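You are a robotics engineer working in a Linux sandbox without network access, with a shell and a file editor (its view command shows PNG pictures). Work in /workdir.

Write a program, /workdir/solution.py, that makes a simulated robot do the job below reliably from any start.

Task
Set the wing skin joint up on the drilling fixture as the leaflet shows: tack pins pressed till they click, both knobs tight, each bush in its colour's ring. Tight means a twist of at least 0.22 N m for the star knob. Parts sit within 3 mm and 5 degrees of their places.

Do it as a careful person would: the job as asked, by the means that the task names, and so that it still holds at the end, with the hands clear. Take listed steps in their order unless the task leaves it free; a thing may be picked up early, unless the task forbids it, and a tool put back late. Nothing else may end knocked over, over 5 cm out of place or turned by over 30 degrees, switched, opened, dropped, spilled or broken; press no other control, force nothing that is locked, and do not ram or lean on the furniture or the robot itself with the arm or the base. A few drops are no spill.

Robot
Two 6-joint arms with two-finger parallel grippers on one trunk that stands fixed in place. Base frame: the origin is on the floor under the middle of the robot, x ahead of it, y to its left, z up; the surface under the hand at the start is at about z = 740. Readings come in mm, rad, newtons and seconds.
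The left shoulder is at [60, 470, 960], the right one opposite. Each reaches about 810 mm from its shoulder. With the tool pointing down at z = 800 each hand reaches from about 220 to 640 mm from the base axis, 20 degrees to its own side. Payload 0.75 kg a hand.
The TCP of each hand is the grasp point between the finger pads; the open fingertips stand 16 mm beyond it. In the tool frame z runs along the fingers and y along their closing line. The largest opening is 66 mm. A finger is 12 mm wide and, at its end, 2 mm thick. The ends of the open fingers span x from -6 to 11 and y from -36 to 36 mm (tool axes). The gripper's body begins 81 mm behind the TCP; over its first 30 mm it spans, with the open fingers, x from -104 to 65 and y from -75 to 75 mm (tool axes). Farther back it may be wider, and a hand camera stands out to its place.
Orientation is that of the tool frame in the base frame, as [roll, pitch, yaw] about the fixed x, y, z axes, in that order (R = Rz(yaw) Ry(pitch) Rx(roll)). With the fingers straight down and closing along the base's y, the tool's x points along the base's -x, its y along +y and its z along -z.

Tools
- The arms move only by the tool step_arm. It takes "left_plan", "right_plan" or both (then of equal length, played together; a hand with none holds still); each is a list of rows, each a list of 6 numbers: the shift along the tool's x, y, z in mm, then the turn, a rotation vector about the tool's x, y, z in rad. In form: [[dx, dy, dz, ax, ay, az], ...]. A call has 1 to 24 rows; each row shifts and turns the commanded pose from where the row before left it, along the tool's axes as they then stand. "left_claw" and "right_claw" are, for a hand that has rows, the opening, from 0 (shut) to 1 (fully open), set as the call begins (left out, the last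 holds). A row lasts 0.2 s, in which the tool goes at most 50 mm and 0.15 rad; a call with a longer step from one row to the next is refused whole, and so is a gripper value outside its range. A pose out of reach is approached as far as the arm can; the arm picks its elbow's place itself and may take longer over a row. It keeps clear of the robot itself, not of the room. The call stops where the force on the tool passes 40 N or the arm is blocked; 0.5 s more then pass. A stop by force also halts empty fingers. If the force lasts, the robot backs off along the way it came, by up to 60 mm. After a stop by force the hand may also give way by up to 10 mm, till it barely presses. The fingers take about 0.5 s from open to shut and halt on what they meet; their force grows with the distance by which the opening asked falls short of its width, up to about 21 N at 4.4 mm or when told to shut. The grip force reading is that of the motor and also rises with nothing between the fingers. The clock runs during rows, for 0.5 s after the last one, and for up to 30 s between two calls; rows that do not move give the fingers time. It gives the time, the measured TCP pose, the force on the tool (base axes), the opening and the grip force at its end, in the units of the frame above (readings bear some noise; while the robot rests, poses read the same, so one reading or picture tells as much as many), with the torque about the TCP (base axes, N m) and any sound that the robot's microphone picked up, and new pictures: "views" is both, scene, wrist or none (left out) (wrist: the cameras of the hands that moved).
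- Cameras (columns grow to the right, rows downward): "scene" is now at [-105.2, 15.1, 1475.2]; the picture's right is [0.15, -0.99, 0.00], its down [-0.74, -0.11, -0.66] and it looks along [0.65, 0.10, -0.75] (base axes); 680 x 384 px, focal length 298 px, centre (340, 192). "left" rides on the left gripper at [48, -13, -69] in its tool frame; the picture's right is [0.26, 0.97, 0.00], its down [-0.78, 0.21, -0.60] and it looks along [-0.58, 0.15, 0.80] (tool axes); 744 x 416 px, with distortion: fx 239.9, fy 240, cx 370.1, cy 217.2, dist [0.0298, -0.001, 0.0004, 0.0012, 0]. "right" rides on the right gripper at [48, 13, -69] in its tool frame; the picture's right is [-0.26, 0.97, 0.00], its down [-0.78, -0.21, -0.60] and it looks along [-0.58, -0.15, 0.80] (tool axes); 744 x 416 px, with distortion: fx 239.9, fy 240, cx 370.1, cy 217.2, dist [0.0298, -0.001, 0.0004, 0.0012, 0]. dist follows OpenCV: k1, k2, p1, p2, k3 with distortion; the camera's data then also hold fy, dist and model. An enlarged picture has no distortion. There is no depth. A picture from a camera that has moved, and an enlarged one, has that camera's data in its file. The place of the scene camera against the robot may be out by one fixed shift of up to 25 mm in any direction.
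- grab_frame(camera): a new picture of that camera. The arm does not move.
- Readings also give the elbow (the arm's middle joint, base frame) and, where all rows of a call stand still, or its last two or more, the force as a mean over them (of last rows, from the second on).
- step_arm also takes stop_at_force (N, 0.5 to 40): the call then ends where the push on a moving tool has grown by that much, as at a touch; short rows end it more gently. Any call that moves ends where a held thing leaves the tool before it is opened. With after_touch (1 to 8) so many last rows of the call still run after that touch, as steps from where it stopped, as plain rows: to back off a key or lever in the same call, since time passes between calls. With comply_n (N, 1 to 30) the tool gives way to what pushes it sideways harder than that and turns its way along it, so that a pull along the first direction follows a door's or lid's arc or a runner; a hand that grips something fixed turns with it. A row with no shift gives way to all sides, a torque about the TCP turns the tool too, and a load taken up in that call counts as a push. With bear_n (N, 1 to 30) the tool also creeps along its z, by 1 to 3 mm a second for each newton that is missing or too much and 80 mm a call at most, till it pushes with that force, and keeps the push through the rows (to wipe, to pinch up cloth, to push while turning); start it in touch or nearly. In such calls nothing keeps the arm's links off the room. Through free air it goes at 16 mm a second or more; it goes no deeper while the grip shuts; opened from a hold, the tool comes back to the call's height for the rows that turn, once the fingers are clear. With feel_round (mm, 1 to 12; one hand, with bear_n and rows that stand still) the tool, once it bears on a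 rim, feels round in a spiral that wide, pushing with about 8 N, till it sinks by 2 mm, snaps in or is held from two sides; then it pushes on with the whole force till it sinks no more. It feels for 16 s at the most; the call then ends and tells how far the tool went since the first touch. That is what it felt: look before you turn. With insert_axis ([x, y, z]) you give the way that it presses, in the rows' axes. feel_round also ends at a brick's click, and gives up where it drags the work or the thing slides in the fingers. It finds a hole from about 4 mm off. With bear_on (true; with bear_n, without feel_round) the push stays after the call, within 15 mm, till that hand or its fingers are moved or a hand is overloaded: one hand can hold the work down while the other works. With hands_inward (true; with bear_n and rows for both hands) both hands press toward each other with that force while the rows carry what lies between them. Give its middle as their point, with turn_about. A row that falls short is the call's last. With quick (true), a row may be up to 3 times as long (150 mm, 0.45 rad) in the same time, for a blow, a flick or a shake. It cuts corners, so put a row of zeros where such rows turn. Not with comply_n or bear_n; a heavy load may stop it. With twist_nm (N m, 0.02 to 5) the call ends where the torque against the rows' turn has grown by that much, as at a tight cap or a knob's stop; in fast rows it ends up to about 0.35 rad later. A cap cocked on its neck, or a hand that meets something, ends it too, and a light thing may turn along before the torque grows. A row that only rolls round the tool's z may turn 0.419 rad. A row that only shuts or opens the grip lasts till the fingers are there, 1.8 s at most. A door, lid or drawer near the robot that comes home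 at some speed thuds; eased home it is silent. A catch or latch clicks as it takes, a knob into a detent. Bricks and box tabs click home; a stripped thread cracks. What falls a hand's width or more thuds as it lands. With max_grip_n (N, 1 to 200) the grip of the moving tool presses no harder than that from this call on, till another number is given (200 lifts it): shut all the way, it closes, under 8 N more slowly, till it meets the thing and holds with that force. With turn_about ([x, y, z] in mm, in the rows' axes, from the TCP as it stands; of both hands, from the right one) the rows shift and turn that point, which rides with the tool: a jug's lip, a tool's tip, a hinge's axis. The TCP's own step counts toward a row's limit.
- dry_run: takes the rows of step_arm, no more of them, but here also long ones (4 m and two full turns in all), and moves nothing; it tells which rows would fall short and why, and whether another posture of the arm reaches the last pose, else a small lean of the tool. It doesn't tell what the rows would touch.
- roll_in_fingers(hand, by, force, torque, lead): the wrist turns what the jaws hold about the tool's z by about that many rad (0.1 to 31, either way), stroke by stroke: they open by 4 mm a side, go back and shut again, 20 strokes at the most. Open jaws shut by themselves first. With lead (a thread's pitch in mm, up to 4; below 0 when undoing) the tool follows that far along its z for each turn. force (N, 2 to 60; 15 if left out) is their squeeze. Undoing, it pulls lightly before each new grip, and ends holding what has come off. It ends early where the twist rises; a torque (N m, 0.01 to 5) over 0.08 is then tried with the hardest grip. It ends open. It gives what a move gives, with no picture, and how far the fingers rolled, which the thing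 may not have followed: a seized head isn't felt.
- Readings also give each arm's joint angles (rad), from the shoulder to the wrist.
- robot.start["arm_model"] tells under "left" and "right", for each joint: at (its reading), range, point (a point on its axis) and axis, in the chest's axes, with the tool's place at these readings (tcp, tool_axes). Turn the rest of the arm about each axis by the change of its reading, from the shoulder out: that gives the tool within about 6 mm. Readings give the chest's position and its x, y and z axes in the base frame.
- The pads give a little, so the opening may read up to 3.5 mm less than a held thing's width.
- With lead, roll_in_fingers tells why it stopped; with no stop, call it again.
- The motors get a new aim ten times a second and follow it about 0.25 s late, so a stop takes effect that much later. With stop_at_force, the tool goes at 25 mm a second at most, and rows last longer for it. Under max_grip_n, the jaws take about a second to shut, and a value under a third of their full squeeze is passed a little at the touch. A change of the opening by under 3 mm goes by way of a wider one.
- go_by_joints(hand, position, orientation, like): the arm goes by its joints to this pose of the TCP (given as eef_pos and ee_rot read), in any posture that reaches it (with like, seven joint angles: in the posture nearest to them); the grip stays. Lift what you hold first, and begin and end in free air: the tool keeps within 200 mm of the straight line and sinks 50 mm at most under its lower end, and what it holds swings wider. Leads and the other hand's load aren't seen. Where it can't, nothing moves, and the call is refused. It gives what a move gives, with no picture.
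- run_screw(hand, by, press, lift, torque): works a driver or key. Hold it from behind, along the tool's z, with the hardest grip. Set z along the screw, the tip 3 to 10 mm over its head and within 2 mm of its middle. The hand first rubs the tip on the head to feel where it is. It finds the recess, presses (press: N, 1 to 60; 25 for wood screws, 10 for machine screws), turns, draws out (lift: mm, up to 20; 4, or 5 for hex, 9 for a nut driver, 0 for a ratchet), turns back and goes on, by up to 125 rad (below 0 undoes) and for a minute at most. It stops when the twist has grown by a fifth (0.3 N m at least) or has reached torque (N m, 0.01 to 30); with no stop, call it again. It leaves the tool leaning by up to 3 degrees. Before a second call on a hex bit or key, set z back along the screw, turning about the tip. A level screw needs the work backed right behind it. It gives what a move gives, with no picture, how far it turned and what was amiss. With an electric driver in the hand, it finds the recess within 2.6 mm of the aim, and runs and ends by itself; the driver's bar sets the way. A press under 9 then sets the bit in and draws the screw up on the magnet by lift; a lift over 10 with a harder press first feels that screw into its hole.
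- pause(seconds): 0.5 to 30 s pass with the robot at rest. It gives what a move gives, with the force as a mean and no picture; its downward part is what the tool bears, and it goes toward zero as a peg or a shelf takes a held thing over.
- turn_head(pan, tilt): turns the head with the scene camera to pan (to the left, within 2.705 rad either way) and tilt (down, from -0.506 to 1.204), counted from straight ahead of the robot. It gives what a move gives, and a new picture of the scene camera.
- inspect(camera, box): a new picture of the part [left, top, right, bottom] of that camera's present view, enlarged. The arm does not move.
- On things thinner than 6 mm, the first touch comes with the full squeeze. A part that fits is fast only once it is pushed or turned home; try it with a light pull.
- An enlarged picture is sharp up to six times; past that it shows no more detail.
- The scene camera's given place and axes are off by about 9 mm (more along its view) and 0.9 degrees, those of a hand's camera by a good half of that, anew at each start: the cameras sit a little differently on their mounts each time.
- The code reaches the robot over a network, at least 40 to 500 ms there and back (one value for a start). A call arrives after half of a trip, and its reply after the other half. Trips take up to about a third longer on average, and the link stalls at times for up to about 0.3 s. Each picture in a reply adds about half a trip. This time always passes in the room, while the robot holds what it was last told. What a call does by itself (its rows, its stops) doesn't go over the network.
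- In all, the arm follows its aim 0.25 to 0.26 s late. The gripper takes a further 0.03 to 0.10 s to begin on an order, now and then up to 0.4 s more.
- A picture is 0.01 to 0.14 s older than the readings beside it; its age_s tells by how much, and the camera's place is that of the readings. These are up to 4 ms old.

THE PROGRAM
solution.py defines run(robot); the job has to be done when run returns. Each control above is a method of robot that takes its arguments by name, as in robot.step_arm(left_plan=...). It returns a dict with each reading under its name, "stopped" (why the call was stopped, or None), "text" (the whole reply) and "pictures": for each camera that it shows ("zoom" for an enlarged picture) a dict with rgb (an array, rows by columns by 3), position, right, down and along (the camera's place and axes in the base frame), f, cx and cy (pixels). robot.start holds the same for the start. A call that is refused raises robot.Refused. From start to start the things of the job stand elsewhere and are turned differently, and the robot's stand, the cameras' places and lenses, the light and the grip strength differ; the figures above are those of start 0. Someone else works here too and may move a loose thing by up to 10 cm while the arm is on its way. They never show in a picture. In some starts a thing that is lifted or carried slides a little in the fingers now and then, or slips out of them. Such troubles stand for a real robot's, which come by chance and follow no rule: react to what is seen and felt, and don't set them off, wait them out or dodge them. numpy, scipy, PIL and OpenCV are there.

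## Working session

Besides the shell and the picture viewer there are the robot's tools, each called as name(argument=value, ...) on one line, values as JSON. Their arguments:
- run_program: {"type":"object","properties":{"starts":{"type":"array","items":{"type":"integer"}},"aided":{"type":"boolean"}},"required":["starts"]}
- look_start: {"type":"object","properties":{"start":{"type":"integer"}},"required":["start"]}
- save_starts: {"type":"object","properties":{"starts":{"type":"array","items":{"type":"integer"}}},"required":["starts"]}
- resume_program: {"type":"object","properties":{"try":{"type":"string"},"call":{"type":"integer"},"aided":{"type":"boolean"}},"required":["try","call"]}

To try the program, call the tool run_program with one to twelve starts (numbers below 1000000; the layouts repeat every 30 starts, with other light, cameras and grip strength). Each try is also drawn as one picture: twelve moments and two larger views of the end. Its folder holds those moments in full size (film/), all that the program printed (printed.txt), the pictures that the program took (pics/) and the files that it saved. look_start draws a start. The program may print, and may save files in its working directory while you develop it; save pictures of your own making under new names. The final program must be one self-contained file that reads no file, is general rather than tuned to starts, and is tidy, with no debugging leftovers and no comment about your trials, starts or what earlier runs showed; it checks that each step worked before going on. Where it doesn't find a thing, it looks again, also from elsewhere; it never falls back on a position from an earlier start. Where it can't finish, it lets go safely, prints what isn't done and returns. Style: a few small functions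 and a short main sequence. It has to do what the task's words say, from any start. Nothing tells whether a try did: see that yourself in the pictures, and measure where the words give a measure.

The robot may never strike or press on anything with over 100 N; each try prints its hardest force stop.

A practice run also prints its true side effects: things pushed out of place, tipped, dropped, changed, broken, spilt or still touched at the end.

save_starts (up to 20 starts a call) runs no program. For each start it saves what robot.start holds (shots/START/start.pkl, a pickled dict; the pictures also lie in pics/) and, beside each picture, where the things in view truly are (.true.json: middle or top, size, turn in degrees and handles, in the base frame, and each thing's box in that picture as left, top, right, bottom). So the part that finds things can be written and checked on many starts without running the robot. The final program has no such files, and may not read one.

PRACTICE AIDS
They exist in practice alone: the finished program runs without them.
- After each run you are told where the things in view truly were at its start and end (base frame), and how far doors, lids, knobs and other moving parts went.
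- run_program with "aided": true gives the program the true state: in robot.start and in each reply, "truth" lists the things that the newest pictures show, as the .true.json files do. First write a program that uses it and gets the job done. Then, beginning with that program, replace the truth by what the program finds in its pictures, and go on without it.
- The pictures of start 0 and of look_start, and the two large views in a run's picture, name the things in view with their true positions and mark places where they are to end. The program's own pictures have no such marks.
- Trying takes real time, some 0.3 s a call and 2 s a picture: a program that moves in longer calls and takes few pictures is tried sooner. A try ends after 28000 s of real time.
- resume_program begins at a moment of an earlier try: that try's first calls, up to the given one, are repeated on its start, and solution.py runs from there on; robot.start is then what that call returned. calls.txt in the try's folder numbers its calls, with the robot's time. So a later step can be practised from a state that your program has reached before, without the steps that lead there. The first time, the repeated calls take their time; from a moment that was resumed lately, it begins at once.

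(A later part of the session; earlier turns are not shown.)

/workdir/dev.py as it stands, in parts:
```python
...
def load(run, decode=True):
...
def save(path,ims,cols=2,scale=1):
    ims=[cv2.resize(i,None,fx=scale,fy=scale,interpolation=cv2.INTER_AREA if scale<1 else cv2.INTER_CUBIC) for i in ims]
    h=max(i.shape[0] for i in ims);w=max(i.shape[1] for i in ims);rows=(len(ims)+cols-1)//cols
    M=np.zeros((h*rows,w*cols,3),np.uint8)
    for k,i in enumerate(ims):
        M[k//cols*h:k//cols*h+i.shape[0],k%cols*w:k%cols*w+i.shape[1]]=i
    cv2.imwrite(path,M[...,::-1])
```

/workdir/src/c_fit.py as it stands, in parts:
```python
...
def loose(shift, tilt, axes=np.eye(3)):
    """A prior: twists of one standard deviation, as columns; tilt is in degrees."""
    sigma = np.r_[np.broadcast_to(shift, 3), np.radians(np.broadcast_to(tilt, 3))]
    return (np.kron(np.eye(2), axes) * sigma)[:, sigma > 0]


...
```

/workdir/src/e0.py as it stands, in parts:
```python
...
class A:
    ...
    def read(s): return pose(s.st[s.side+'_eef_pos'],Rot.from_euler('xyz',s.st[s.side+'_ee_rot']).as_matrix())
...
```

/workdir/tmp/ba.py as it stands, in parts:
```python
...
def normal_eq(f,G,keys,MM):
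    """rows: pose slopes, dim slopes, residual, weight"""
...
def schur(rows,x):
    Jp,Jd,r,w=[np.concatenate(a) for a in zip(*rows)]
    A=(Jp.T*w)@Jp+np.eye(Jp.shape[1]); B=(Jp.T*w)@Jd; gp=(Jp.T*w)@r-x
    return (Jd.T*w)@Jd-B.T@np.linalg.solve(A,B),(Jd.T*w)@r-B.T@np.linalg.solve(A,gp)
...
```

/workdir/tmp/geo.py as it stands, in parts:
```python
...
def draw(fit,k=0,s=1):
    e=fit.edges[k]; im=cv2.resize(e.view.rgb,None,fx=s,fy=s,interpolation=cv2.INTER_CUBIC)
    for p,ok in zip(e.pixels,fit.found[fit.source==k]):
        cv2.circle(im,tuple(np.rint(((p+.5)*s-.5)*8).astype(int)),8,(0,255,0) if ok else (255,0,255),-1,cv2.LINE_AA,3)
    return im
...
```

```bash
cd /workdir; cat src/c_fit.py; cat src/log.py src/e0.py dev.py
```

```text
# ---------------------------------------------------------------- fitting models to pictures

class View:
    """A picture, taken by the camera that a body stands for."""

    def __init__(self, picture, camera):
        self.camera, self.f = camera, picture['f']
        self.centre = np.array([picture['cx'], picture['cy']]) - .5
        self.rgb = picture['rgb']
        self.smooth = cv2.GaussianBlur(self.rgb.astype(np.float32), (0, 0), .8)
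        self.size = np.array(self.rgb.shape[1::-1])

    def project(self, points):
        seen = apply(inv(self.camera.frame), points)
        return self.f * seen[..., :2] / np.maximum(seen[..., 2:], 1e-3) + self.centre

    def rays(self, pixels):
        pixels = np.atleast_2d(pixels)
        return unit(np.c_[(pixels - self.centre) / self.f, np.ones(len(pixels))] @ self.camera.frame[:3, :3].T)

    def on_level(self, pixels, z):
        rays = self.rays(pixels)
        return self.camera.place + rays * (z - self.camera.place[2]) / rays[:, 2:]

    def shows(self, pixels, margin=3):
        return ((pixels > margin) & (pixels < self.size - 1 - margin)).all(-1)

    def colours(self, pixels):
        grid = np.asarray(pixels, np.float32).reshape(len(pixels), -1, 2)
        found = cv2.remap(self.smooth, grid[..., 0], grid[..., 1], cv2.INTER_CUBIC, borderMode=cv2.BORDER_REPLICATE)
        return found.reshape(pixels.shape[:-1] + (3,))

    def flow(self, points, motion):
        """Pixel motion of points, for each of their motions (points x motions x 3)."""
        axes = self.camera.frame[:3, :3]
        seen, motion = ((points - self.camera.place) @ axes)[:, None], motion @ axes
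        return self.f / seen[..., 2:] * (motion[..., :2] - seen[..., :2] / seen[..., 2:] * motion[..., 2:])


def cast(eye, rays, bodies):
    """Depth, expected colour and body index of what each ray meets first."""
    depth = np.where(rays[:, 2] < -.05, (TABLE - 6 - eye[2]) / np.minimum(rays[:, 2], -.05), 1e4)
    colour, owner = np.tile(np.array(COLOURS['wood'], float), (len(rays), 1)), np.full(len(rays), -1)
    for index, body in enumerate(bodies):
        frame = body.frame
        start, ways = apply(inv(frame), eye), rays @ frame[:3, :3]
        for solid in body.solids:
            to = solid.middle - start
            near = np.flatnonzero(to @ to - np.maximum(ways @ to, 0) ** 2 <= solid.reach ** 2)
            if len(near):
                far, normal = solid.hit(start, ways[near])
                first = far < depth[near]
                shade = .6 + .4 * (normal[first] @ frame[2, :3])
                near = near[first]
                depth[near], owner[near] = far[first], index
                colour[near] = shade[:, None] * COLOURS[solid.colour]
    return depth, colour, owner


class Edges:
    """Points on the visible edges of some bodies in a view, with the colour step expected across each."""

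    def __init__(self, view, bodies, scene, spacing=7):
        self.view, eye, parts = view, view.camera.place, [(np.zeros((0, 3)), np.zeros((0, 3)), np.zeros(0, int))]
        for index, body in enumerate(bodies):
            frame = body.frame
            start = apply(inv(frame), eye)
            for solid in body.solids:
                if solid.has_edges:
                    step = max(spacing * norm(solid.middle - start) / view.f, .5)
                    parts += [(apply(frame, p), t @ frame[:3, :3].T, np.full(len(p), index))
                              for p, t in solid.edges(start, step)]
        points, tangents, owner = map(np.concatenate, zip(*parts))
        keep = view.shows(view.project(points), 5) & ((points - eye) @ view.camera.frame[:3, 2] > 15)
        points, tangents, owner = points[keep], tangents[keep], owner[keep]
        pixels = view.project(points)
        way = view.flow(points, tangents[:, None])[:, 0]
        normal = unit(way) @ np.array([[0., 1], [-1, 0]])
        depth, colour, _ = cast(eye, view.rays(np.r_[pixels, pixels + 1.5 * normal, pixels - 1.5 * normal]), scene)
        colour = colour.reshape(3, -1, 3)
        step, far = colour[1] - colour[2], norm(points - eye, axis=1)
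        keep = (depth[:len(far)] > far - .6) & (norm(step, axis=1) > 14) & (norm(way, axis=1) > .15 * view.f / far)
        self.points, self.pixels, self.normal, self.step = points[keep], pixels[keep], normal[keep], unit(step[keep])
        self.owner = np.array(bodies + [None])[owner[keep]]

    def strength(self, reach):
        """How well the picture shows the expected step, at each whole offset along the normals."""
        if not len(self.pixels):
            return np.zeros((0, 2 * reach + 1))
        line = self.pixels[:, None] + np.arange(-reach - 1, reach + 2)[:, None] * self.normal[:, None]
        side = 2 * self.normal[:, None, ::-1] * (1, -1)
        left, right = self.view.colours(line + side), self.view.colours(line - side)
        mean = (left + right + self.view.colours(line)) / 3
        slope = (mean[:, 2:] - mean[:, :-2]) / 2
        size = norm(slope, axis=2)
        fitting = np.maximum((slope * self.step[:, None]).sum(2), .35 * size)
        crossing = norm(left - right, axis=2)[:, 1:-1] / 4
        return fitting * size ** 2 / (size ** 2 + 3 * crossing ** 2 + 1e-6) * self.view.shows(line[:, 1:-1], 1)


def peaks(strength):
    """Edge quality from 0 to 1 at the strength's local maxima, and their offsets between pixels."""
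    before, after = np.roll(strength, 1, 1), np.roll(strength, -1, 1)
    top = (strength >= before) & (strength > after) & (strength > 2)
    top[:, [0, -1]] = False
    fine = np.clip((after - before) / (2 * (2 * strength - before - after) + 1e-6), -.5, .5)
    return top * strength ** 2 / (strength ** 2 + 36), fine + np.arange(strength.shape[1]) - strength.shape[1] // 2


def search(quality, slopes, start, weight, random):
    """The parameters that put most points on edges: a cross-entropy search within the prior."""
    reach, rows = quality.shape[1] // 2, np.arange(len(quality))
    mean, spread = np.zeros(len(start)), np.eye(len(start)) * 1.1
    for _ in range(14):
        trials = mean + random.standard_normal((300, len(start))) @ spread.T
        trials[0], trials[1] = mean, 0
        moves = trials @ slopes.T
        blur = np.clip(.3 * np.sqrt(moves.var(0).mean()), 1, 8)
        field = gaussian_filter1d(maximum_filter1d(quality, 2 * int(blur) + 1, axis=1), blur * .7, axis=1, mode='constant')
        score = field[rows, np.clip(np.rint(moves).astype(int) + reach, 0, 2 * reach)] @ weight
        order = np.argsort(.5 * ((trials + start) ** 2).sum(1) - score)
        best = trials[order[:30]]
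        spread = np.linalg.cholesky(.75 * np.atleast_2d(np.cov((best - mean).T)) + .25 * spread @ spread.T
                                    + 1e-9 * np.eye(len(start)))
        mean = best[:12].mean(0)
    return mean


def loose(shift, tilt, axes=np.eye(3)):
    """A prior: twists of one standard deviation, as columns; tilt is in degrees."""
    sigma = np.r_[np.broadcast_to(shift, 3), np.radians(np.broadcast_to(tilt, 3))]
    return (np.kron(np.eye(2), axes) * sigma)[:, sigma > 0]


class Fit:
    """Moves the free bodies, within their priors, till the bodies' edges lie on those of the views."""

    def __init__(self, views, bodies, scene, free, rounds=2):
        self.views, self.bodies, self.scene, self.free = views, bodies, scene, free
        self.first = {body: body.local for body in free}
        ends = np.cumsum([0] + [prior.shape[1] for prior in free.values()])
        self.span = {body: slice(a, b) for body, a, b in zip(free, ends, ends[1:])}
        self.x, self.info = np.zeros(ends[-1]), np.eye(ends[-1])
        random = np.random.default_rng(0)
        for scale in (1, .35, .2)[:rounds]:
            edges, slopes, weight = self.linearise(9)
            if len(slopes) >= 8:
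                reach = int(np.clip(3 * scale * np.percentile(norm(slopes, axis=1), 80), 6, 110))
                quality = peaks(np.concatenate([e.strength(reach) for e in edges]))[0]
                self.move(scale * search(quality, slopes * scale, self.x * scale, weight * .5, random))
        for width in (2.2, 1.2):
            self.refine(width)

    def linearise(self, spacing):
        edges = [Edges(view, self.bodies, self.scene, spacing) for view in self.views]
        slopes = []
        for e in edges:
            motion = np.zeros((len(e.points), len(self.x), 3))
            for body, prior in self.free.items():
                share = np.array([owner.rides_on(body) for owner in e.owner], float) - e.view.camera.rides_on(body)
                arm = (e.points - body.place)[:, None]
                motion[:, self.span[body]] = share[:, None, None] * (prior[:3].T + np.cross(prior[3:].T, arm))
            slopes.append((e.view.flow(e.points, motion) * e.normal[:, None]).sum(2))
        self.owner = np.concatenate([e.owner for e in edges])
        self.source = np.concatenate([np.full(len(e.owner), i) for i, e in enumerate(edges)])
        group = np.array([self.bodies.index(o) for o in self.owner], int) * len(edges) + self.source
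        return edges, np.concatenate(slopes), np.minimum(1, np.sqrt(120 / np.maximum(np.bincount(group), 1)))[group]

    def move(self, by):
        self.x = self.x + by
        for body in sorted(self.free, key=lambda b: -sum(b.rides_on(other) for other in self.free)):
            body.frame = nudged(body.frame, self.free[body] @ by[self.span[body]])

    def refine(self, width):
        self.edges, slopes, weight = self.linearise(6)
        quality, offset = peaks(np.concatenate([e.strength(7) for e in self.edges]))
        by, rows = np.zeros(len(self.x)), np.arange(len(slopes))
        for _ in range(8):
            miss = offset - (slopes @ by)[:, None]
            trust = quality * np.exp(-.5 * (miss / width) ** 2)
            pick = trust.argmax(1)
            pull = slopes.T * (trust[rows, pick] * weight)
            self.info = pull @ slopes + np.eye(len(by))
            by = np.linalg.solve(self.info, pull @ offset[rows, pick] - self.x)
        self.miss = miss[rows, pick]
        self.found = (np.abs(self.miss) < 1.6) & (quality[rows, pick] > .2)
        self.move(by)

    def support(self, body=None, view=None):
        """The share and the number of edge points that the pictures bear out."""
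        mine = np.array([body is None or owner is body for owner in self.owner], bool)
        if view is not None:
            mine &= self.source == self.views.index(view)
        return self.found[mine].sum() / max(mine.sum(), 1), int(self.found[mine].sum())

    def spread(self, body):
        """The covariance that is left of the body's twist."""
        part = self.span[body]
        return self.free[body] @ inv(self.info)[part, part] @ self.free[body].T

    def undo(self):
        for body, frame in self.first.items():
            body.local = frame


def camera_frame(picture):
    axes = Rotation.from_matrix(np.c_[picture['right'], picture['down'], picture['along']]).as_matrix()
    return pose(picture['position'], axes)


# ---- development logging
import pickle as _pk, time as _tm
class Logged:
    def __init__(self, robot):
        self.r=robot; self.Refused=robot.Refused; self.start=robot.start; self.n=0; self.tag=''
        self.f=open('log.pkl','wb'); self.put('start',{},robot.start)
    def put(self,name,kw,rep):
        d={k:v for k,v in rep.items() if k!='pictures'}
        d['pictures']={c:{k:(v if k!='rgb' else cv2.imencode('.png',v)[1]) for k,v in p.items()} for c,p in rep.get('pictures',{}).items()}
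        _pk.dump((name,kw,d,self.tag),self.f); self.f.flush()
    def __getattr__(self,name):
        def call(**kw):
            self.n+=1
            try: rep=getattr(self.r,name)(**kw)
            except self.Refused as e:
                self.put(name,kw,{'refused':str(e)}); raise
            self.put(name,kw,rep); return rep
        return call
import numpy as np, cv2
from scipy.spatial.transform import Rotation as Rot
def pose(p=(0,0,0),R=np.eye(3)):
    T=np.eye(4);T[:3,:3]=R;T[:3,3]=p;return T
def rot(v): return Rot.from_rotvec(v).as_matrix()
def hand_rot(az,lean,flip=False):
    R=rot([0,0,az])@rot([0,-lean,0])@np.diag([-1.,1,-1])
    return R@np.diag([-1.,-1,1]) if flip else R
class A:
    def __init__(s,robot,side):
        s.r=robot;s.side=side;s.st=robot.start;s.cmd=s.read()
    def read(s): return pose(s.st[s.side+'_eef_pos'],Rot.from_euler('xyz',s.st[s.side+'_ee_rot']).as_matrix())
    def go(s,T,n=None,hold=0,**kw):
        rv=Rot.from_matrix(s.cmd[:3,:3].T@T[:3,:3]).as_rotvec(); d=T[:3,3]-s.cmd[:3,3]
        n=n or int(max(np.linalg.norm(d)/30,np.linalg.norm(rv)/.12))+1
        rows=[[float(x) for x in np.r_[(s.cmd[:3,:3]@rot(rv*i/n)).T@d/n,rv/n]] for i in range(n)]+[[0.]*6]*hold
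        s.r.tag=(s.side,T.copy())
        for i in range(0,len(rows),24): s.st=s.r.step_arm(**{s.side+'_plan':rows[i:i+24]},**kw)
        s.cmd=T.copy()
        M=s.read()
        print(s.side,s.st['time_s'],T[:3,3].round(1),'err',(M[:3,3]-T[:3,3]).round(1),Rot.from_matrix(M[:3,:3]@T[:3,:3].T).as_rotvec(degrees=True).round(2),s.st[s.side+'_ft_force'],s.st[s.side+'_wrist_torque'],s.st['stopped'] or '', 'REACH' if 'out of reach' in s.st['text'] else '')
        return s.st
import pickle, cv2, numpy as np
np.set_printoptions(precision=3,suppress=True,linewidth=200)
def load(run, decode=True):
    out=[]
    with open(f'/workdir/runs/{run}/log.pkl','rb') as f:
        while True:
            try: e=pickle.load(f)
            except EOFError: break
            if decode:
                for p in e[2].get('pictures',{}).values(): p['rgb']=cv2.imdecode(p['rgb'],1)
            out.append(e)
    return out
def save(path,ims,cols=2,scale=1):
    ims=[cv2.resize(i,None,fx=scale,fy=scale,interpolation=cv2.INTER_AREA if scale<1 else cv2.INTER_CUBIC) for i in ims]
    h=max(i.shape[0] for i in ims);w=max(i.shape[1] for i in ims);rows=(len(ims)+cols-1)//cols
    M=np.zeros((h*rows,w*cols,3),np.uint8)
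    for k,i in enumerate(ims):
        M[k//cols*h:k//cols*h+i.shape[0],k%cols*w:k%cols*w+i.shape[1]]=i
    cv2.imwrite(path,M[...,::-1])
```

```bash
cd /workdir; cat tmp/geo.py tmp/ba.py tmp/dims.py tmp/k1.py
```

```text
import sys; sys.path.insert(0,'/workdir')
from dev import *
for f in ('a_base','b_solid','c_fit'): exec(open(f'/workdir/src/{f}.py').read())
import json,glob
PM=(-1,1)
G=dict(pl=372,pw=168,ph=12,rx=100,rw=30,rl=160,rh=28,hy=21,hr=3.2,dy=58,dr=2.7,dh=33,sx=73.5,sl=23,sy=30,sw=9,sh=20,bx=155,bl=40,bw=56,bh=30,ux=155,ur=4,uh=85,ox=166,oy=66,
  kt=2,kry=13,krl=155,krw=4,kh=3.6,khy1=20.5,khy2=-16.5,khx=100,gt=2,grl=250,grw=4,ghr=4.7,gh=3.6,ghx=100,ghy=21,gux=155,jl=150,jw=22,jhr=4.7,jx=50,jy=16,jr=11,jh=6.5,jux=155,
  ql=230,qw=92,qh=30,qr=6.7,qx=46,qy=25,hd=14,sr=6,br=3.5,tr=6.5,t0=16,t1=50,pr=3,spr=4.7,nc=10,n0=10,nh=4,ni=14.5,nm=18.3,no=20,bch=1,pz=60)
def models(G):
    g=type('g',(),G); M={}
    c=7
    pts=[(sx*(g.pl/2-a),sy*(g.pw/2-b),z) for sx in PM for sy in PM for a,b in ((0,10),(10,0),(3,3)) for z in (0,g.ph)]
    S=[Hull(pts,'plate')]
    for sx in PM:
        S+=[box(sx*g.rx,0,g.rw,g.rl,g.ph,g.rh,'steel'),box(sx*g.bx,0,g.bl,g.bw,g.ph,g.bh,'steel'),Rod(sx*g.ux,0,g.ur,g.bh,g.uh,'steel','s')]
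        for sy in PM:
            S+=[disc(sx*g.rx,sy*g.hy,g.hr,g.rh),Rod(sx*g.rx,sy*g.dy,g.dr,g.rh,g.dh,'steel','s'),box(sx*g.sx,sy*g.sy,g.sl,g.sw,g.ph,g.sh,'steel'),Rod(sx*g.ox,sy*g.oy,5.3,g.ph,g.ph+4,'steel','')]
    M['fixture']=S
    M['board']=[box(0,0,169,50,0,16,'brown')]
    M['skin']=[box(0,0,250,75,0,g.kt,'alu'),box(0,g.kry,g.krl,g.krw,g.kt,24,'alu')]+[disc(sx*g.khx,y,g.kh,g.kt) for sx in PM for y in (g.khy1,g.khy2)]
    M['stringer']=[box(0,0,344,58,0,g.gt,'green'),box(0,0,g.grl,g.grw,g.gt,24,'green')]+[disc(sx*g.ghx,y*g.ghy,g.gh,g.gt) for sx in PM for y in PM]+[disc(sx*g.gux,0,g.ghr,g.gt) for sx in PM]
    S=[box(0,0,g.jl,58,0,12,'red'),box(0,0,344,g.jw,0,12,'red')]+[disc(sx*g.jux,0,g.jhr,12) for sx in PM]
    for x,y,c in ((-1,1,'yellow'),(1,-1,'yellow'),(1,1,'blue'),(-1,-1,'blue'),(0,1,'white'),(0,-1,'white')):
        S+=[disc(x*g.jx,y*g.jy,g.jr,12,c,1),disc(x*g.jx,y*g.jy,g.jh,12)]
    M['jig']=S
    M['block']=[box(0,0,g.ql,g.qw,0,g.qh,'grey')]+[disc(i*g.qx,y*g.qy,g.qr,g.qh) for i in (0,1,2) for y in PM]
    for c in ('blue','yellow','white'):
        M[c]=[Rod(0,0,g.sr,0,42-g.hd,'steel','s'),Rod(0,0,10,42-g.hd,42,c),disc(0,0,g.br,42)]
    M['spacer']=[Rod(0,0,11,0,24,'brass'),disc(0,0,g.spr,24)]
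    M['pin']=[Rod(0,0,g.tr,g.t0,g.t1,'copper'),Rod(0,0,g.pr,g.t1,60,'steel','s')]
    S=[Rod(0,0,g.nc,0,g.n0,'steel','s'),disc(0,0,g.nh,26)]
    for k in range(6):
        pts=[(np.cos(a+k*np.pi/3)*r,np.sin(a+k*np.pi/3)*r,z) for a,r in ((0,0),(-np.pi/6,g.ni),(-.22,g.nm),(0,g.no),(.22,g.nm),(np.pi/6,g.ni)) for z in (g.n0,26)]
        S.append(Hull(pts,'black'))
    M['knob']=S
    return M
def kind(n):
    return {'backing':'board','skin':'skin','primed':'stringer','drill':'jig','brass':'spacer','copper':'pin','star':'knob'}.get(n.split()[0],n.split()[0])
def draw(fit,k=0,s=1):
    e=fit.edges[k]; im=cv2.resize(e.view.rgb,None,fx=s,fy=s,interpolation=cv2.INTER_CUBIC)
    for p,ok in zip(e.pixels,fit.found[fit.source==k]):
        cv2.circle(im,tuple(np.rint(((p+.5)*s-.5)*8).astype(int)),8,(0,255,0) if ok else (255,0,255),-1,cv2.LINE_AA,3)
    return im
def loadpic(f):
    p=json.load(open(f[:-4]+'.json')); p['rgb']=cv2.imread(f)[...,::-1].copy(); return p
def undist(p):
    if 'dist' not in p: return p
    K=np.array([[p['f'],0,p['cx']-.5],[0,p['fy'],p['cy']-.5],[0,0,1]]); K2=K.copy();K2[1,1]=p['f']
    return dict(p,rgb=cv2.undistort(p['rgb'],K,np.array(p['dist']),None,K2))
def truth(start,M):
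    T=json.load(open(f'/workdir/shots/{start}/pics/000_scene.true.json'))['things']
    return [Body(kind(t['name']),M[kind(t['name'])],flat(*t['centre'][:2],t['foot_top_z'][0],np.radians(t['yaw']))) for t in T]
def findfix(view,M,rest):
    best=None
    for x in (440,480,520,560):
      for y in (-70,-20,35,85,130):
        fx=Body('fixture',M['fixture'],flat(x,y,740,-np.pi/2))
        f=Fit([view],[fx],rest+[fx],{fx:loose((12,12,0),(0,0,3))},1)
        if best is None or f.support()[0]>best[0]: best=(f.support()[0],fx)
    return best
if __name__=='__main__':
    import time
    M=models(G); data=[]
    for s in range(0,11):
        fs=sorted(glob.glob(f'/workdir/runs/004_start{s}/pics/*zoom.png')) if s else [f'/workdir/runs/003_start0/pics/{n}_zoom.png' for n in ('011','010','009')]
        P=[loadpic(f) for f in fs]; cam=Body('cam',[],camera_frame(P[0])); V=[View(p,cam) for p in P]
        B=truth(s,M); t=time.time()
        f=Fit(V,B,B,{cam:loose(16,.7)},3); t=time.time()-t
        sc,fx=findfix(V[2],M,B)
        print(s,f.support(),round(t,2),gap(camera_frame(P[0]),cam.frame),'fix',round(sc,2),fx.place,np.degrees(yaw_of(fx.frame)))
        data.append((fs,cam.frame,fx.frame))
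        if s==0:
            f=Fit(V,B+[fx],B+[fx],{cam:loose(1,.1)},0); save('/workdir/tmp/a.png',[draw(f,k) for k in range(3)])
    pickle.dump(data,open('/workdir/tmp/scenefits.pkl','wb'))
exec(open('/workdir/tmp/geo.py').read().split("if __name__")[0])
from scipy.spatial import cKDTree
G.update(fx0=-2.5,fx1=8,ft=.8,fX0=-17,fX1=17.4,fT=15,fy=0,fY=4,fz=16)
def finger(G,s):
    g=type('g',(),G)
    tip=[(x,s*y,g.fz) for x in (g.fx0,g.fx1) for y in (g.fy,g.fy+g.ft)]
    mid=[(x,s*y,-30) for x in (g.fX0,g.fX1) for y in (g.fY,g.fY+g.fT)]
    return [Hull(tip+mid,'black'),Hull([(x,s*y,z) for x,z in ((-18,-29),(18.5,-29),(26,-41),(-24,-55),(28,-50),(-22,-85),(19,-85)) for y in (2.5,27)],'black',False)]
def allm(G):
    M=models(G); M['f1']=finger(G,1); M['f-1']=finger(G,-1); return M
def fingers(M,hand,w): return [Body(f'f{s}',M[f'f{s}'],pose((0,s*w/2,0)),hand) for s in PM]
def mount(side):
    s=1 if side=='left' else -1
    return camera_frame(dict(position=(48,-12.7*s,-69.2),right=(.256*s,.967,0),down=(-.776,.205*s,-.597),along=(-.577,.153*s,.802)))
def normal_eq(f,G,keys,MM):
    """rows: pose slopes, dim slopes, residual, weight"""
    edges,slopes,weight=f.linearise(6)
    q,off=peaks(np.concatenate([e.strength(5) for e in edges]))
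    tr=q*np.exp(-.5*(off/1.8)**2); k=tr.argmax(1); r=np.arange(len(k))
    Jd=[]
    for e in edges:
        D=np.zeros((len(e.points),len(keys),3))
        for b in set(e.owner):
            m=np.array([o is b for o in e.owner]); loc=apply(inv(b.frame),e.points[m]); st=apply(inv(b.frame),e.view.camera.place)
            for j,key in enumerate(keys):
                if b.kind not in MM[key]: continue
                for s0,s1 in zip(b.solids,MM[key][b.kind]):
                    if not s0.has_edges: continue
                    same=np.allclose(s0.middle,s1.middle,atol=1e-7) and abs(s0.reach-s1.reach)<1e-7
                    if same: continue
                    step=max(6*norm(s0.middle-st)/e.view.f,.5)
                    a=[p for p,t in s0.edges(st,step)];c=[p for p,t in s1.edges(st,step)]
                    if not a: continue
                    a=np.concatenate(a);c=np.concatenate(c)
                    if not len(a) or not len(c): continue
                    mine=cKDTree(a).query(loc)[0]<1e-5
                    d,i=cKDTree(c).query(loc[mine]); dd=(c[i]-loc[mine])/.01*(d<.05)[:,None]
                    D[np.flatnonzero(m)[mine],j]=dd@b.frame[:3,:3].T
        Jd.append((e.view.flow(e.points,D)*e.normal[:,None]).sum(2))
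    return slopes,np.concatenate(Jd),off[r,k],tr[r,k]*weight
def perturbed(G,keys):
    M0=allm(G); MM={}
    for k in keys:
        M1=allm({**G,k:G[k]+.01}); MM[k]={n:M1[n] for n in M1 if any(not np.allclose(a.middle,b.middle,atol=1e-7) or abs(a.reach-b.reach)>1e-7 for a,b in zip(M0[n],M1[n]))}
    return MM
def schur(rows,x):
    Jp,Jd,r,w=[np.concatenate(a) for a in zip(*rows)]
    A=(Jp.T*w)@Jp+np.eye(Jp.shape[1]); B=(Jp.T*w)@Jd; gp=(Jp.T*w)@r-x
    return (Jd.T*w)@Jd-B.T@np.linalg.solve(A,B),(Jd.T*w)@r-B.T@np.linalg.solve(A,gp)
G.update(fx0=-2.2,fx1=7.9,ft=1.37,fX0=-18.45,fX1=16.85,fT=17.8,fy=-.06,fY=4.4)
import os
if os.path.exists('/workdir/tmp/G.pkl'): G.update(pickle.load(open('/workdir/tmp/G.pkl','rb')))
exec(open('/workdir/tmp/ba.py').read())
W=[o for o in pickle.load(open('/workdir/tmp/wr.pkl','rb')) if o['sup']>.68 or o['run'].startswith('006')]
SF=pickle.load(open('/workdir/tmp/scenefits.pkl','rb'))
G['jr']=max(G['jr'],12)
keys=[k for k in G if k[0]!='f' and k not in('ox','oy','bch','pz','uh','dh')]
M=allm(G); worlds={}
for s in (0,1,3):
    B=truth(s,M)+[Body('fixture',M['fixture'],flat(500,40,740,-np.pi/2))]
    pins=[b for b in B if b.kind=='pin']; pf=pins[0].frame
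    yaw=np.arctan2(*(pins[2].place-pins[0].place)[1::-1]); c=(pins[0].place+pins[1].place)/2+92*np.array([np.cos(yaw),np.sin(yaw),0])
    B.append(Body('block',M['block'],flat(c[0],c[1],740,yaw)))
    B.append(Body('pin',M['pin'],shifted(pf,pins[1].place+pins[2].place-2*pf[:3,3])))
    fs,cf,_=SF[s]; cam=Body('cam',[],cf); worlds[s]=(B,cam,[View(loadpic(f),cam) for f in fs])
    if s==0:
        for xy in ((556,-452),):
            best=None
            for yaw in (0,.35,.7):
                k=Body('knob',M['knob'],flat(*worlds[0][2][1].on_level([475,79],766)[0,:2],740,yaw)); f=Fit(worlds[0][2][1:2],[k],[k],{k:loose((2,2,0),(0,0,8))})
                if best is None or f.support()[0]>best[0]: best=(f.support()[0],k)
            print('knob',best[0],best[1].place,yaw_of(best[1].frame)); B.append(best[1])
logs={r:load(r) for r in set(o['run'] for o in W)}
for o in W:
    o['hand']=Body('h',[],o['Tt']); o['view']=View(undist(list(logs[o['run']][o['i']][2]['pictures'].values())[0]),Body('c',[],o['mount'],o['hand']))
del logs
W=[o for k,o in enumerate(W) if k%2==0 or o['run'].startswith('006')]
for it in range(3):
    M=allm(G); MM=perturbed(G,keys); H=np.eye(len(keys)); gr=np.zeros(len(keys)); ims=[]
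    for s,(B,cam,V) in worlds.items():
        for b in B: b.solids=M[b.kind]
        free={b:loose((.6,.6,0),(0,0,.6 if b.kind in('skin','jig','board','stringer','block','knob') else 0)) for b in B if b.kind!='fixture'}
        f=Fit(V,B,B,{cam:loose(3,.2),**free},0); h,g=schur([normal_eq(f,G,keys,MM)],0); H+=h;gr+=g
    for o in W:
        B=worlds[o['s']][0]; F=fingers(M,o['hand'],o['w']); close=o['run'].startswith('006')
        free={b:loose((.2,.2,0),(0,0,.1)) for b in B if b.kind!='fixture'}; keep={b:b.local for b in B}
        if close and it==0: Fit([o['view']],B,B+F,{o['hand']:loose(3,1.5)},2)
        f=Fit([o['view']],B,B+F,{o['hand']:loose(3,1),**free},0); h,g=schur([normal_eq(f,G,keys,MM)],0); H+=h;gr+=g
        if close and o['view'].f>300: ims.append(draw(f))
        for b in B: b.local=keep[b]
    d=np.linalg.solve(H,gr)
    for k,v in zip(keys,d): G[k]+=v
    print(it,np.abs(d).max())
print({k:(round(float(G[k]),2),round(float(sd),2)) for k,sd in zip(keys,np.sqrt(np.diag(inv(H))))})
pickle.dump(G,open('/workdir/tmp/G.pkl','wb'))
for o in W: o['Tt']=o.pop('hand').frame; o.pop('view')
save('/workdir/tmp/a.png',[ims[k] for k in (0,2,3,4,5,6)])
import sys; sys.path.insert(0,'/workdir')
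from dev import *
exec(open('/workdir/src/e0.py').read())
J=[0,1,3,4,5,6]
class Kin:
    def __init__(s,m):
        s.at=np.array(m['at'])[J]; s.pt=np.array(m['point'])[J]+[0,0,960]; s.ax=np.array(m['axis'])[J]
        s.ax/=np.linalg.norm(s.ax,axis=1)[:,None]
        s.T0=pose(np.array(m['tcp'])+[0,0,960],Rot.from_matrix(np.array(m['tool_axes']).T).as_matrix())
    def fk(s,q,jac=False):
        T=np.eye(4);A=[];P=[]
        for i in range(6):
            A.append(T[:3,:3]@s.ax[i]);P.append(T[:3,:3]@s.pt[i]+T[:3,3])
            R=rot(s.ax[i]*(q[i]-s.at[i])); T=T@pose(s.pt[i]-R@s.pt[i],R)
        T=T@s.T0
        if not jac: return T
        A=np.array(A);return T,np.vstack([np.cross(A,T[:3,3]-np.array(P)).T,A.T]),np.array(P),A
    def ik(s,T,q):
        q=q.copy()
        for i in range(20):
            F,Jm,_,_=s.fk(q,True); e=np.r_[T[:3,3]-F[:3,3],Rot.from_matrix(T[:3,:3]@F[:3,:3].T).as_rotvec()]
            q+=np.linalg.solve(Jm,e)
        return q
if __name__=='__main__':
  for run in ('005_start0','005_start3'):
    L=load(run,False); K={s:Kin(L[0][2]['arm_model'][s]) for s in ('left','right')}
    prev={}
    res=[];fe=[]
    for i,(name,kw,d,tag) in enumerate(L):
        if name!='step_arm': continue
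        s,T=tag; q=np.array(d[s+'_joint angles'])[J]; F=K[s].fk(q)
        fe.append(F[:3,3]-d[s+'_eef_pos'])
        qc=K[s].ik(T,q)
        if s in prev:
            res.append((s,(qc-q)*1e3,(qc-prev[s])*1e3))
            if run=='005_start0' and s=='left' and 62<i<104: print(i,((qc-q)*1e3).round(0),((q-pq)*1e3).round(0))
        prev[s]=qc;pq=q
    print('fk err',np.mean(fe,0),np.std(fe,0))
    for s in K:
        E=np.array([r[1] for r in res if r[0]==s]);D=np.array([r[2] for r in res if r[0]==s])
        print(s,'up  ',np.array([np.median(E[D[:,j]>50,j]) for j in range(6)]).round(1),np.array([np.std(E[D[:,j]>50,j]) for j in range(6)]).round(1))
        print(s,'down',np.array([np.median(E[D[:,j]<-50,j]) for j in range(6)]).round(1),np.array([np.std(E[D[:,j]<-50,j]) for j in range(6)]).round(1))
  print(K['left'].fk(np.zeros(6),True)[2:], K['left'].fk(np.zeros(6)));print(K['right'].fk(np.zeros(6),True)[2:], K['right'].fk(np.zeros(6)))
```

View /workdir/start0/pics/000_scene.png

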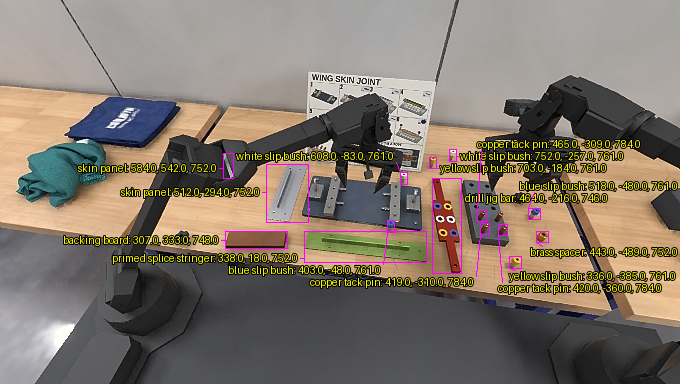

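```bash
cd /workdir; export OMP_NUM_THREADS=1 OPENBLAS_NUM_THREADS=1; python - <<'E'
s=open('tmp/dims.py').read()
s=s.replace("""f=Fit([o['view']],B,B+F,{o['hand']:loose(3,1),**free},0); h,g=schur([normal_eq(f,G,keys,MM)],0); H+=h;gr+=g
        if close and o['view'].f>300: ims.append(draw(f))""","""f=Fit([o['view']],B,B+F,{o['hand']:loose(3,1),**free},0)
        if close and o['view'].f>300: ims.append(draw(f))
        h,g=schur([normal_eq(f,G,keys,MM)],0); H+=h;gr+=g""")
s=s.replace("save('/workdir/tmp/a.png',[ims[k] for k in (0,2,3,4,5,6)])","print(len(ims)); pickle.dump(ims,open('/workdir/tmp/ims.pkl','wb')); save('/workdir/tmp/a.png',ims[:6])")
open('tmp/dims.py','w').write(s)
E
time python tmp/dims.py; cat shots/0/pics/000_scene.true.json | head -c 2500
```

```text
knob 0.7878787878787878 [ 583.002 -458.58   740.   ] -0.1793428341201548
0 2.9053440460987634
1 0.9754324740253326
2 0.3709706099138798
{'pl': (369.93, 0.06), 'pw': (169.33, 0.05), 'ph': (12.14, 0.04), 'rx': (100.02, 0.02), 'rw': (29.89, 0.03), 'rl': (159.51, 0.07), 'rh': (28.14, 0.03), 'hy': (20.98, 0.04), 'hr': (3.18, 0.03), 'dy': (57.97, 0.08), 'dr': (3.0, 0.06), 'sx': (72.52, 0.08), 'sl': (24.37, 0.16), 'sy': (29.91, 0.03), 'sw': (7.76, 0.05), 'sh': (21.77, 0.05), 'bx': (155.04, 0.03), 'bl': (39.51, 0.04), 'bw': (57.5, 0.06), 'bh': (31.94, 0.05), 'ux': (155.04, 0.03), 'ur': (3.9, 0.02), 'kt': (3.35, 0.04), 'kry': (11.75, 0.04), 'krl': (159.25, 0.17), 'krw': (5.26, 0.08), 'kh': (3.29, 0.04), 'khy1': (19.98, 0.08), 'khy2': (-17.24, 0.07), 'khx': (100.14, 0.06), 'gt': (4.33, 0.05), 'grl': (249.79, 0.24), 'grw': (3.57, 0.06), 'ghr': (4.46, 0.05), 'gh': (3.24, 0.03), 'ghx': (100.01, 0.06), 'ghy': (20.96, 0.05), 'gux': (155.03, 0.09), 'jl': (149.69, 0.09), 'jw': (21.83, 0.04), 'jhr': (4.27, 0.06), 'jx': (50.06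, 0.03), 'jy': (16.03, 0.02), 'jr': (12.39, 0.02), 'jh': (6.78, 0.02), 'jux': (154.93, 0.09), 'ql': (228.15, 0.11), 'qw': (92.04, 0.06), 'qh': (32.0, 0.04), 'qr': (7.16, 0.03), 'qx': (46.0, 0.05), 'qy': (24.97, 0.04), 'hd': (13.16, 0.04), 'sr': (5.89, 0.02), 'br': (3.27, 0.02), 'tr': (6.36, 0.01), 't0': (17.99, 0.06), 't1': (50.94, 0.05), 'pr': (3.18, 0.03), 'spr': (4.39, 0.04), 'nc': (9.72, 0.28), 'n0': (10.84, 0.09), 'nh': (3.96, 0.11), 'ni': (14.2, 0.15), 'nm': (18.18, 0.07), 'no': (19.98, 0.07)}
7
{"time_s": 0.0, "things": [{"name": "backing board", "centre": [307.0, 333.0, 748.0], "size": [169.0, 50.0, 16.0], "yaw": -81.0, "tilt": 0, "foot_top_z": [740.0, 756.0], "box": [225, 231, 287, 248]}, {"name": "skin panel", "centre": [512.0, 294.0, 752.0], "size": [250.0, 75.0, 24.0], "yaw": 0.0, "tilt": 0, "foot_top_z": [740.0, 764.0], "box": [266, 164, 308, 222]}, {"name": "skin panel", "centre": [584.0, 542.0, 752.0], "size": [250.0, 75.0, 24.0], "yaw": 3.0, "tilt": 0, "foot_top_z": [740.0, 764.0], "box": [223, 153, 233, 178]}, {"name": "primed splice stringer", "centre": [338.0, 18.0, 752.0], "size": [344.0, 58.0, 24.0], "yaw": -88.0, "tilt": 0, "foot_top_z": [740.0, 764.0], "box": [304, 231, 426, 262]}, {"name": "drill jig bar", "centre": [464.0, -216.0, 746.0], "size": [344.0, 58.0, 12.0], "yaw": -174.0, "tilt": 0, "foot_top_z": [740.0, 752.0], "box": [432, 178, 461, 273]}, {"name": "blue slip bush", "centre": [403.0, -48.0, 761.0], "size": [20.0, 20.0, 42.0], "yaw": -28.0, "tilt": 0, "foot_top_z": [740.0, 782.0], "box": [387, 220, 394, 232]}, {"name": "blue slip bush", "centre": [518.0, -480.0, 761.0], "size": [20.0, 20.0, 42.0], "yaw": 5.0, "tilt": 0, "foot_top_z": [740.0, 782.0], "box": [528, 208, 540, 219]}, {"name": "yellow slip bush", "centre": [703.0, -184.0, 761.0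], "size": [20.0, 20.0, 42.0], "yaw": -92.0, "tilt": 0, "foot_top_z": [740.0, 782.0], "box": [429, 157, 436, 168]}, {"name": "yellow slip bush", "centre": [336.0, -385.0, 761.0], "size": [20.0, 20.0, 42.0], "yaw": -83.0, "tilt": 0, "foot_top_z": [740.0, 782.0], "box": [509, 256, 521, 268]}, {"name": "white slip bush", "centre": [608.0, -83.0, 761.0], "size": [20.0, 20.0, 42.0], "yaw": 160.0, "tilt": 0, "foot_top_z": [740.0, 782.0], "box": [400, 172, 407, 184]}, {"name": "white slip bush", "centre": [752.0, -257.0, 761.0], "size": [20.0, 20.0, 42.0], "yaw": -62.0, "tilt": 0, "foot_top_z": [740.0, 782.0], "box": [449, 149, 456, 161]}, {"name": "brass spacer", "centre": [443.0, -489.0, 752.0], "size": [22.0, 22.0, 24.0], "yaw": 56.0, "tilt": 0, "foot_top_z": [740.0, 764.0], "box": [536, 231, 548, 242]}, {"name": "brass spacer", "centre": [741.0, -426.0, 752.0], "size": [22.0, 22.0, 24.0], "yaw": 158.0, "tilt": 0, "foot_top_z": [740.0, 764.0]}, {"name": "copper tack pin", "centre": [419.0, -310.0, 784.0], "size": [13.0, 13.0, 60.0], "yaw": -88.0, "tilt": 0, "foot_top_z": [754.0, 814.0], "box": [480, 223, 489, 234]}, {"name": "copper tack pin", "centre": [420.0, -360.0, 784.0], "size": [13
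real	2m21.073s
user	2m19.016s
sys	0m1.976s
```

View /workdir/tmp/a.png

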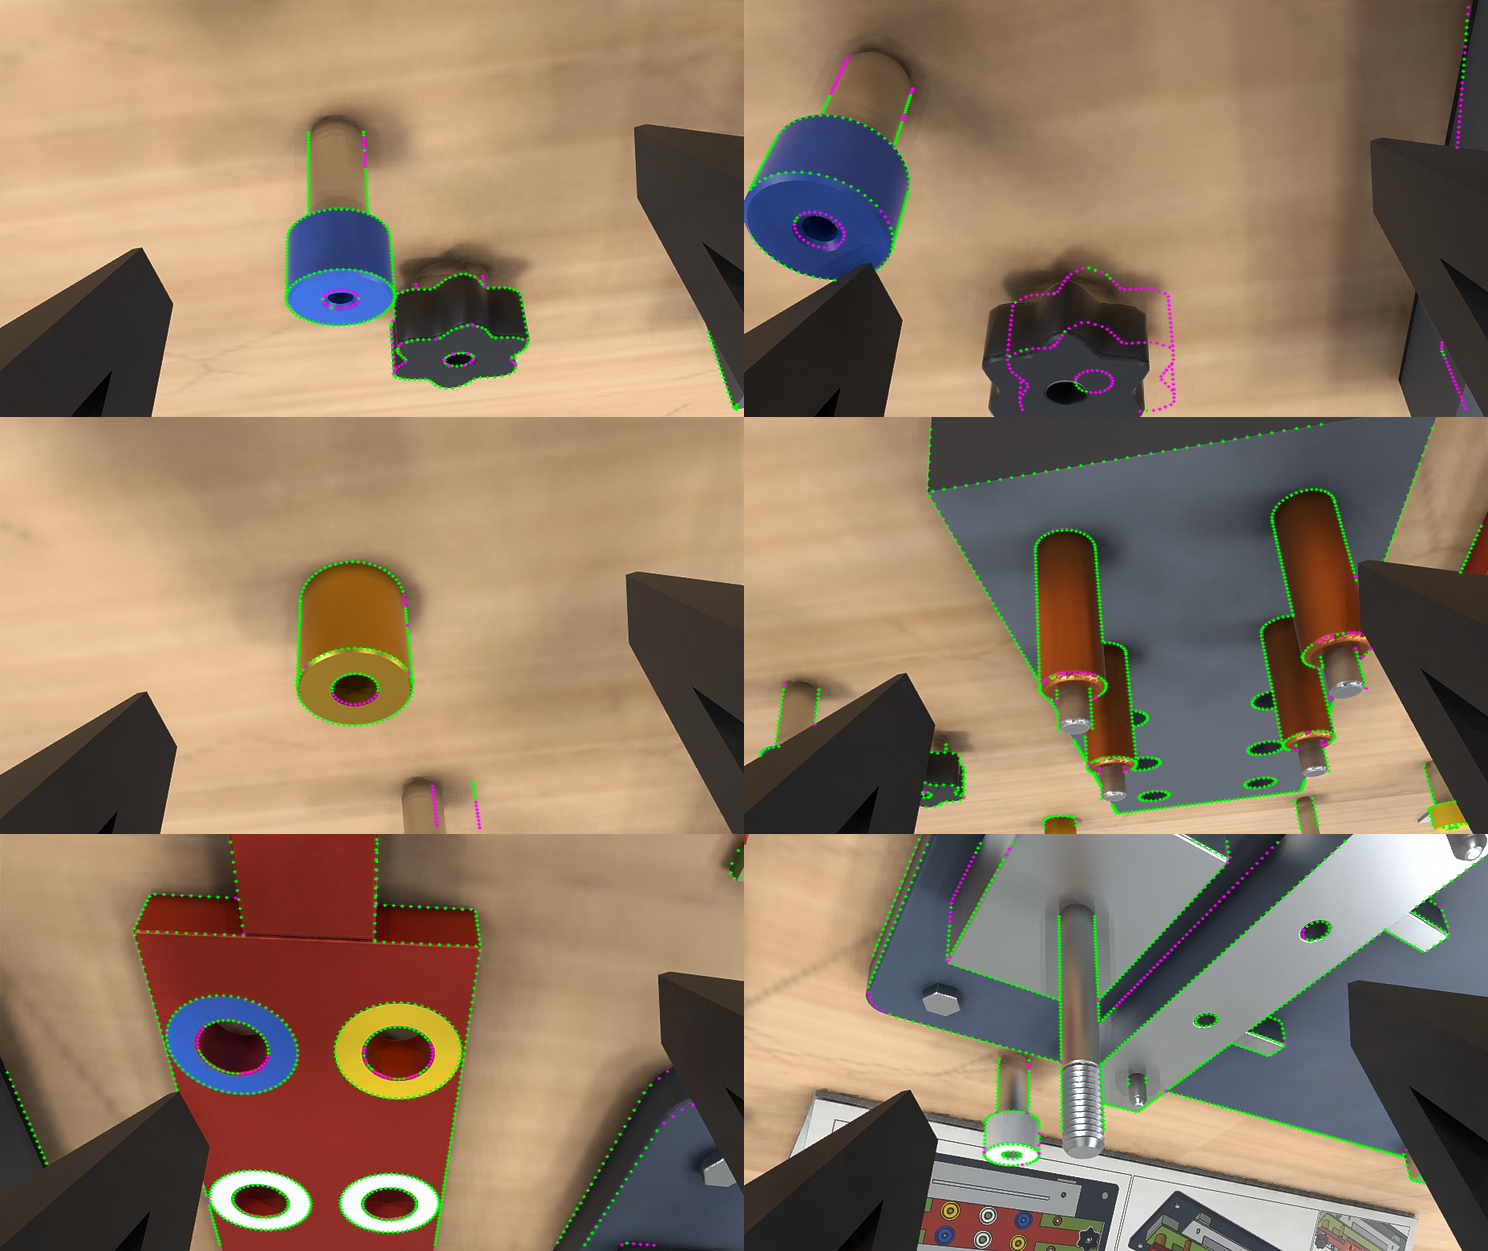

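```bash
cd /workdir; cat tmp/wr.py; cat src/e1.py; python - <<'E'
import pickle,numpy as np
d=pickle.load(open('shots/0/start.pkl','rb'))
print(d.keys()); print(d['arm_model']['left']); print(d['text'][:300])
E
```

```text
exec(open('/workdir/tmp/ba.py').read())
MO={(0,'left'):[0.057,-1.483,-7.782,-0.218,0.251,-0.224],(0,'right'):[0.807,-0.881,3.16,-0.538,0.194,0.138],(1,'left'):[3.906,0.073,3.139,-0.344,-0.165,-0.635],(1,'right'):[3.902,0.284,-2.172,0.154,-0.375,0.438],(3,'left'):[1.159,0.496,-2.611,-0.23,0.596,-0.672],(3,'right'):[-3.839,-0.765,-3.26,0.575,0.142,0.397]}
def rd(d,side): return pose(d[side+'_eef_pos'],Rotation.from_euler('xyz',d[side+'_ee_rot']).as_matrix())
M=allm(G); out=[];ims=[]
for run,s in (('005_start0',0),('005_start1',1),('005_start3',3),('006_start0',0)):
    L=load(run); B=truth(s,M); fx=Body('fixture',M['fixture'],flat(500,40,740,-np.pi/2))
    last=None
    for i,(name,kw,d,tag) in enumerate(L):
        if name=='step_arm': last=d; cmd=tag[1]
        if name not in('grab_frame','inspect') or kw['camera']=='scene': continue
        side=kw['camera']; p=undist(list(d['pictures'].values())[0]); Tr=rd(last,side)
        if Tr[2,3]>950: continue
        hand=Body('h',[],Tr); cam=Body('c',[],nudged(mount(side),np.array(MO[s,side])/[1,1,1,57.3,57.3,57.3]),hand)
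        F=fingers(M,hand,last[side+'_grip_width']); v=View(p,cam); best=None
        for k in range(3):
            hand.frame=nudged(Tr,np.random.default_rng(k).standard_normal(6)*[3,3,3,.03,.03,.03]*(k>0))
            f=Fit([v],B+[fx],B+[fx]+F,{hand:loose(6,2.5)},3)
            if best is None or f.support()[0]>best[0]: best=(f.support()[0],hand.frame,f.spread(hand),draw(f),f.support()[1])
            if best[0]>.7: break
        e=gap(Tr,best[1])
        out.append(dict(run=run,s=s,i=i,side=side,Tr=Tr,Tt=best[1],cov=best[2],sup=best[0],n=best[4],q=np.array(last[side+'_joint angles']),mount=cam.local,w=last[side+'_grip_width'],cmd=cmd,camread=camera_frame(p)))
        if run=='005_start0' and (i<45 or 105<i<140): print(i,side,round(best[0],2),best[4],e[:3].round(1),np.degrees(e[3:]).round(2),np.degrees(Tr[:3,:3].T@e[3:]).round(2),np.sqrt(np.diag(best[2]))[:3].round(2),(inv(Tr)@camera_frame(p))[:3,3].round(1)); ims.append(best[3])
pickle.dump(out,open('/workdir/tmp/wr.pkl','wb'))
print([round(o['sup'],2) for o in out if o['sup']<.7].__len__(),len(out))
save('/workdir/tmp/a.png',[ims[k] for k in (0,2,14,15)])
def run(robot):
    robot=Logged(robot)
    L,R=A(robot,'left'),A(robot,'right')
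    for a,s in ((L,1),(R,-1)):
        a.go(pose([380,470*s,1080],hand_rot(0,0)))
        a.go(pose([150,780*s,1080],hand_rot(1.2*s,0)))
    robot.turn_head(pan=0,tilt=0.88)
    robot.inspect(camera='scene',box=[270,130,410,210])
    rng=np.random.default_rng(0)
    for a,s in ((L,1),(R,-1)):
        a.go(pose([380,470*s,1000],hand_rot(0,0)))
        for w in (0,.25,.5,.75,1):
            a.go(a.cmd,hold=4,**{a.side+'_claw':w}); robot.grab_frame(camera=a.side)
            if w in (0,1): robot.inspect(camera=a.side,box=[250,120,500,260])
        a.go(pose([400,200*s,900],hand_rot(0,0)))
        for k in range(22):
            while True:
                p=np.array([rng.uniform(380,540),rng.uniform(-140,200)*s,rng.uniform(850,920)])
                az=rng.uniform(-1.6,0.1)*s; lean=rng.uniform(0,.75) if k%3 else 0.
                Rm=hand_rot(az,lean); w=p-200*Rm[:,2]
                if np.linalg.norm(w-[60,470*s,960])<580: break
            a.go(pose(p,Rm),hold=3); robot.grab_frame(camera=a.side)
        T=pose([400,120*s,880],hand_rot(-.7*s,.4)); a.go(T)
        if s==1:
            for k in range(4): a.go(T)
            for d in ([1,0,0],[-1,0,0],[0,0,-1],[0,0,1]):
                for k in range(7):
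                    T=T.copy();T[:3,3]+=d; a.go(T)
            for k in range(3): a.go(T,hold=10)
        a.go(pose([380,470*s,1080],hand_rot(0,0)))
        a.go(pose([150,780*s,1080],hand_rot(1.2*s,0)))
dict_keys(['stopped', 'text', 'time_s', 'left_eef_pos', 'left_ee_rot', 'left_ft_force', 'left_wrist_torque', 'left_grip_width', 'left_gripper_force', 'left_joint angles', 'left_elbow', 'right_eef_pos', 'right_ee_rot', 'right_ft_force', 'right_wrist_torque', 'right_grip_width', 'right_gripper_force', 'right_joint angles', 'right_elbow', 'chest position', 'chest axes', 'head pan, tilt', 'pictures', 'arm_model'])
{'at': [0.98122, 0.64804, 0.0, 0.85224, 0.00244, 1.66574, 0.97477], 'range': [[-3.05433, 3.05433], [-1.81514, 1.22173], [0.0, 0.0], [0.03491, 3.10669], [-3.05433, 3.05433], [-1.8326, 2.19911], [-3.05433, 3.05433]], 'point': [[60.0, 470.0, -48.1], [60.0, 470.0, 0.0], [60.0, 470.0, 0.0], [187.1, 280.0, 203.2], [298.0, 114.2, 217.3], [353.5, 31.3, 224.4], [351.8, 33.3, 119.7]], 'axis': [[0.0, 0.0, -1.0], [0.8312, 0.556, 0.0], [0.0, 0.0, 0.0], [0.8312, 0.556, 0.0], [-0.5546, 0.8291, -0.0705], [0.8313, 0.5558, -0.0024], [0.0155, -0.019, 0.9997]], 'slides': [False, False, False, False, False, False, False], 'tcp': [350.4, 35.1, 24.7], 'tool_axes': [[-0.9999, 0.0058, 0.0148], [0.0061, 0.9998, 0.0189], [-0.0147, 0.019, -0.9997]]}
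time_s: 0.0
left_eef_pos: [350.6, 35.3, 984.8]
left_ee_rot: [3.123, -0.016, 3.137]
left_ft_force: [0.6, -0.8, 0.0]
left_wrist_torque: [0.01, 0.01, 0.0]
left_grip_width: 66.2
left_gripper_force: 0.0
left_joint angles: [0.981, 0.648, 0.0, 0.852, 0.002, 1.665, 0.974]
left_elbow: [189.1, 280.2, 1164.5]
```

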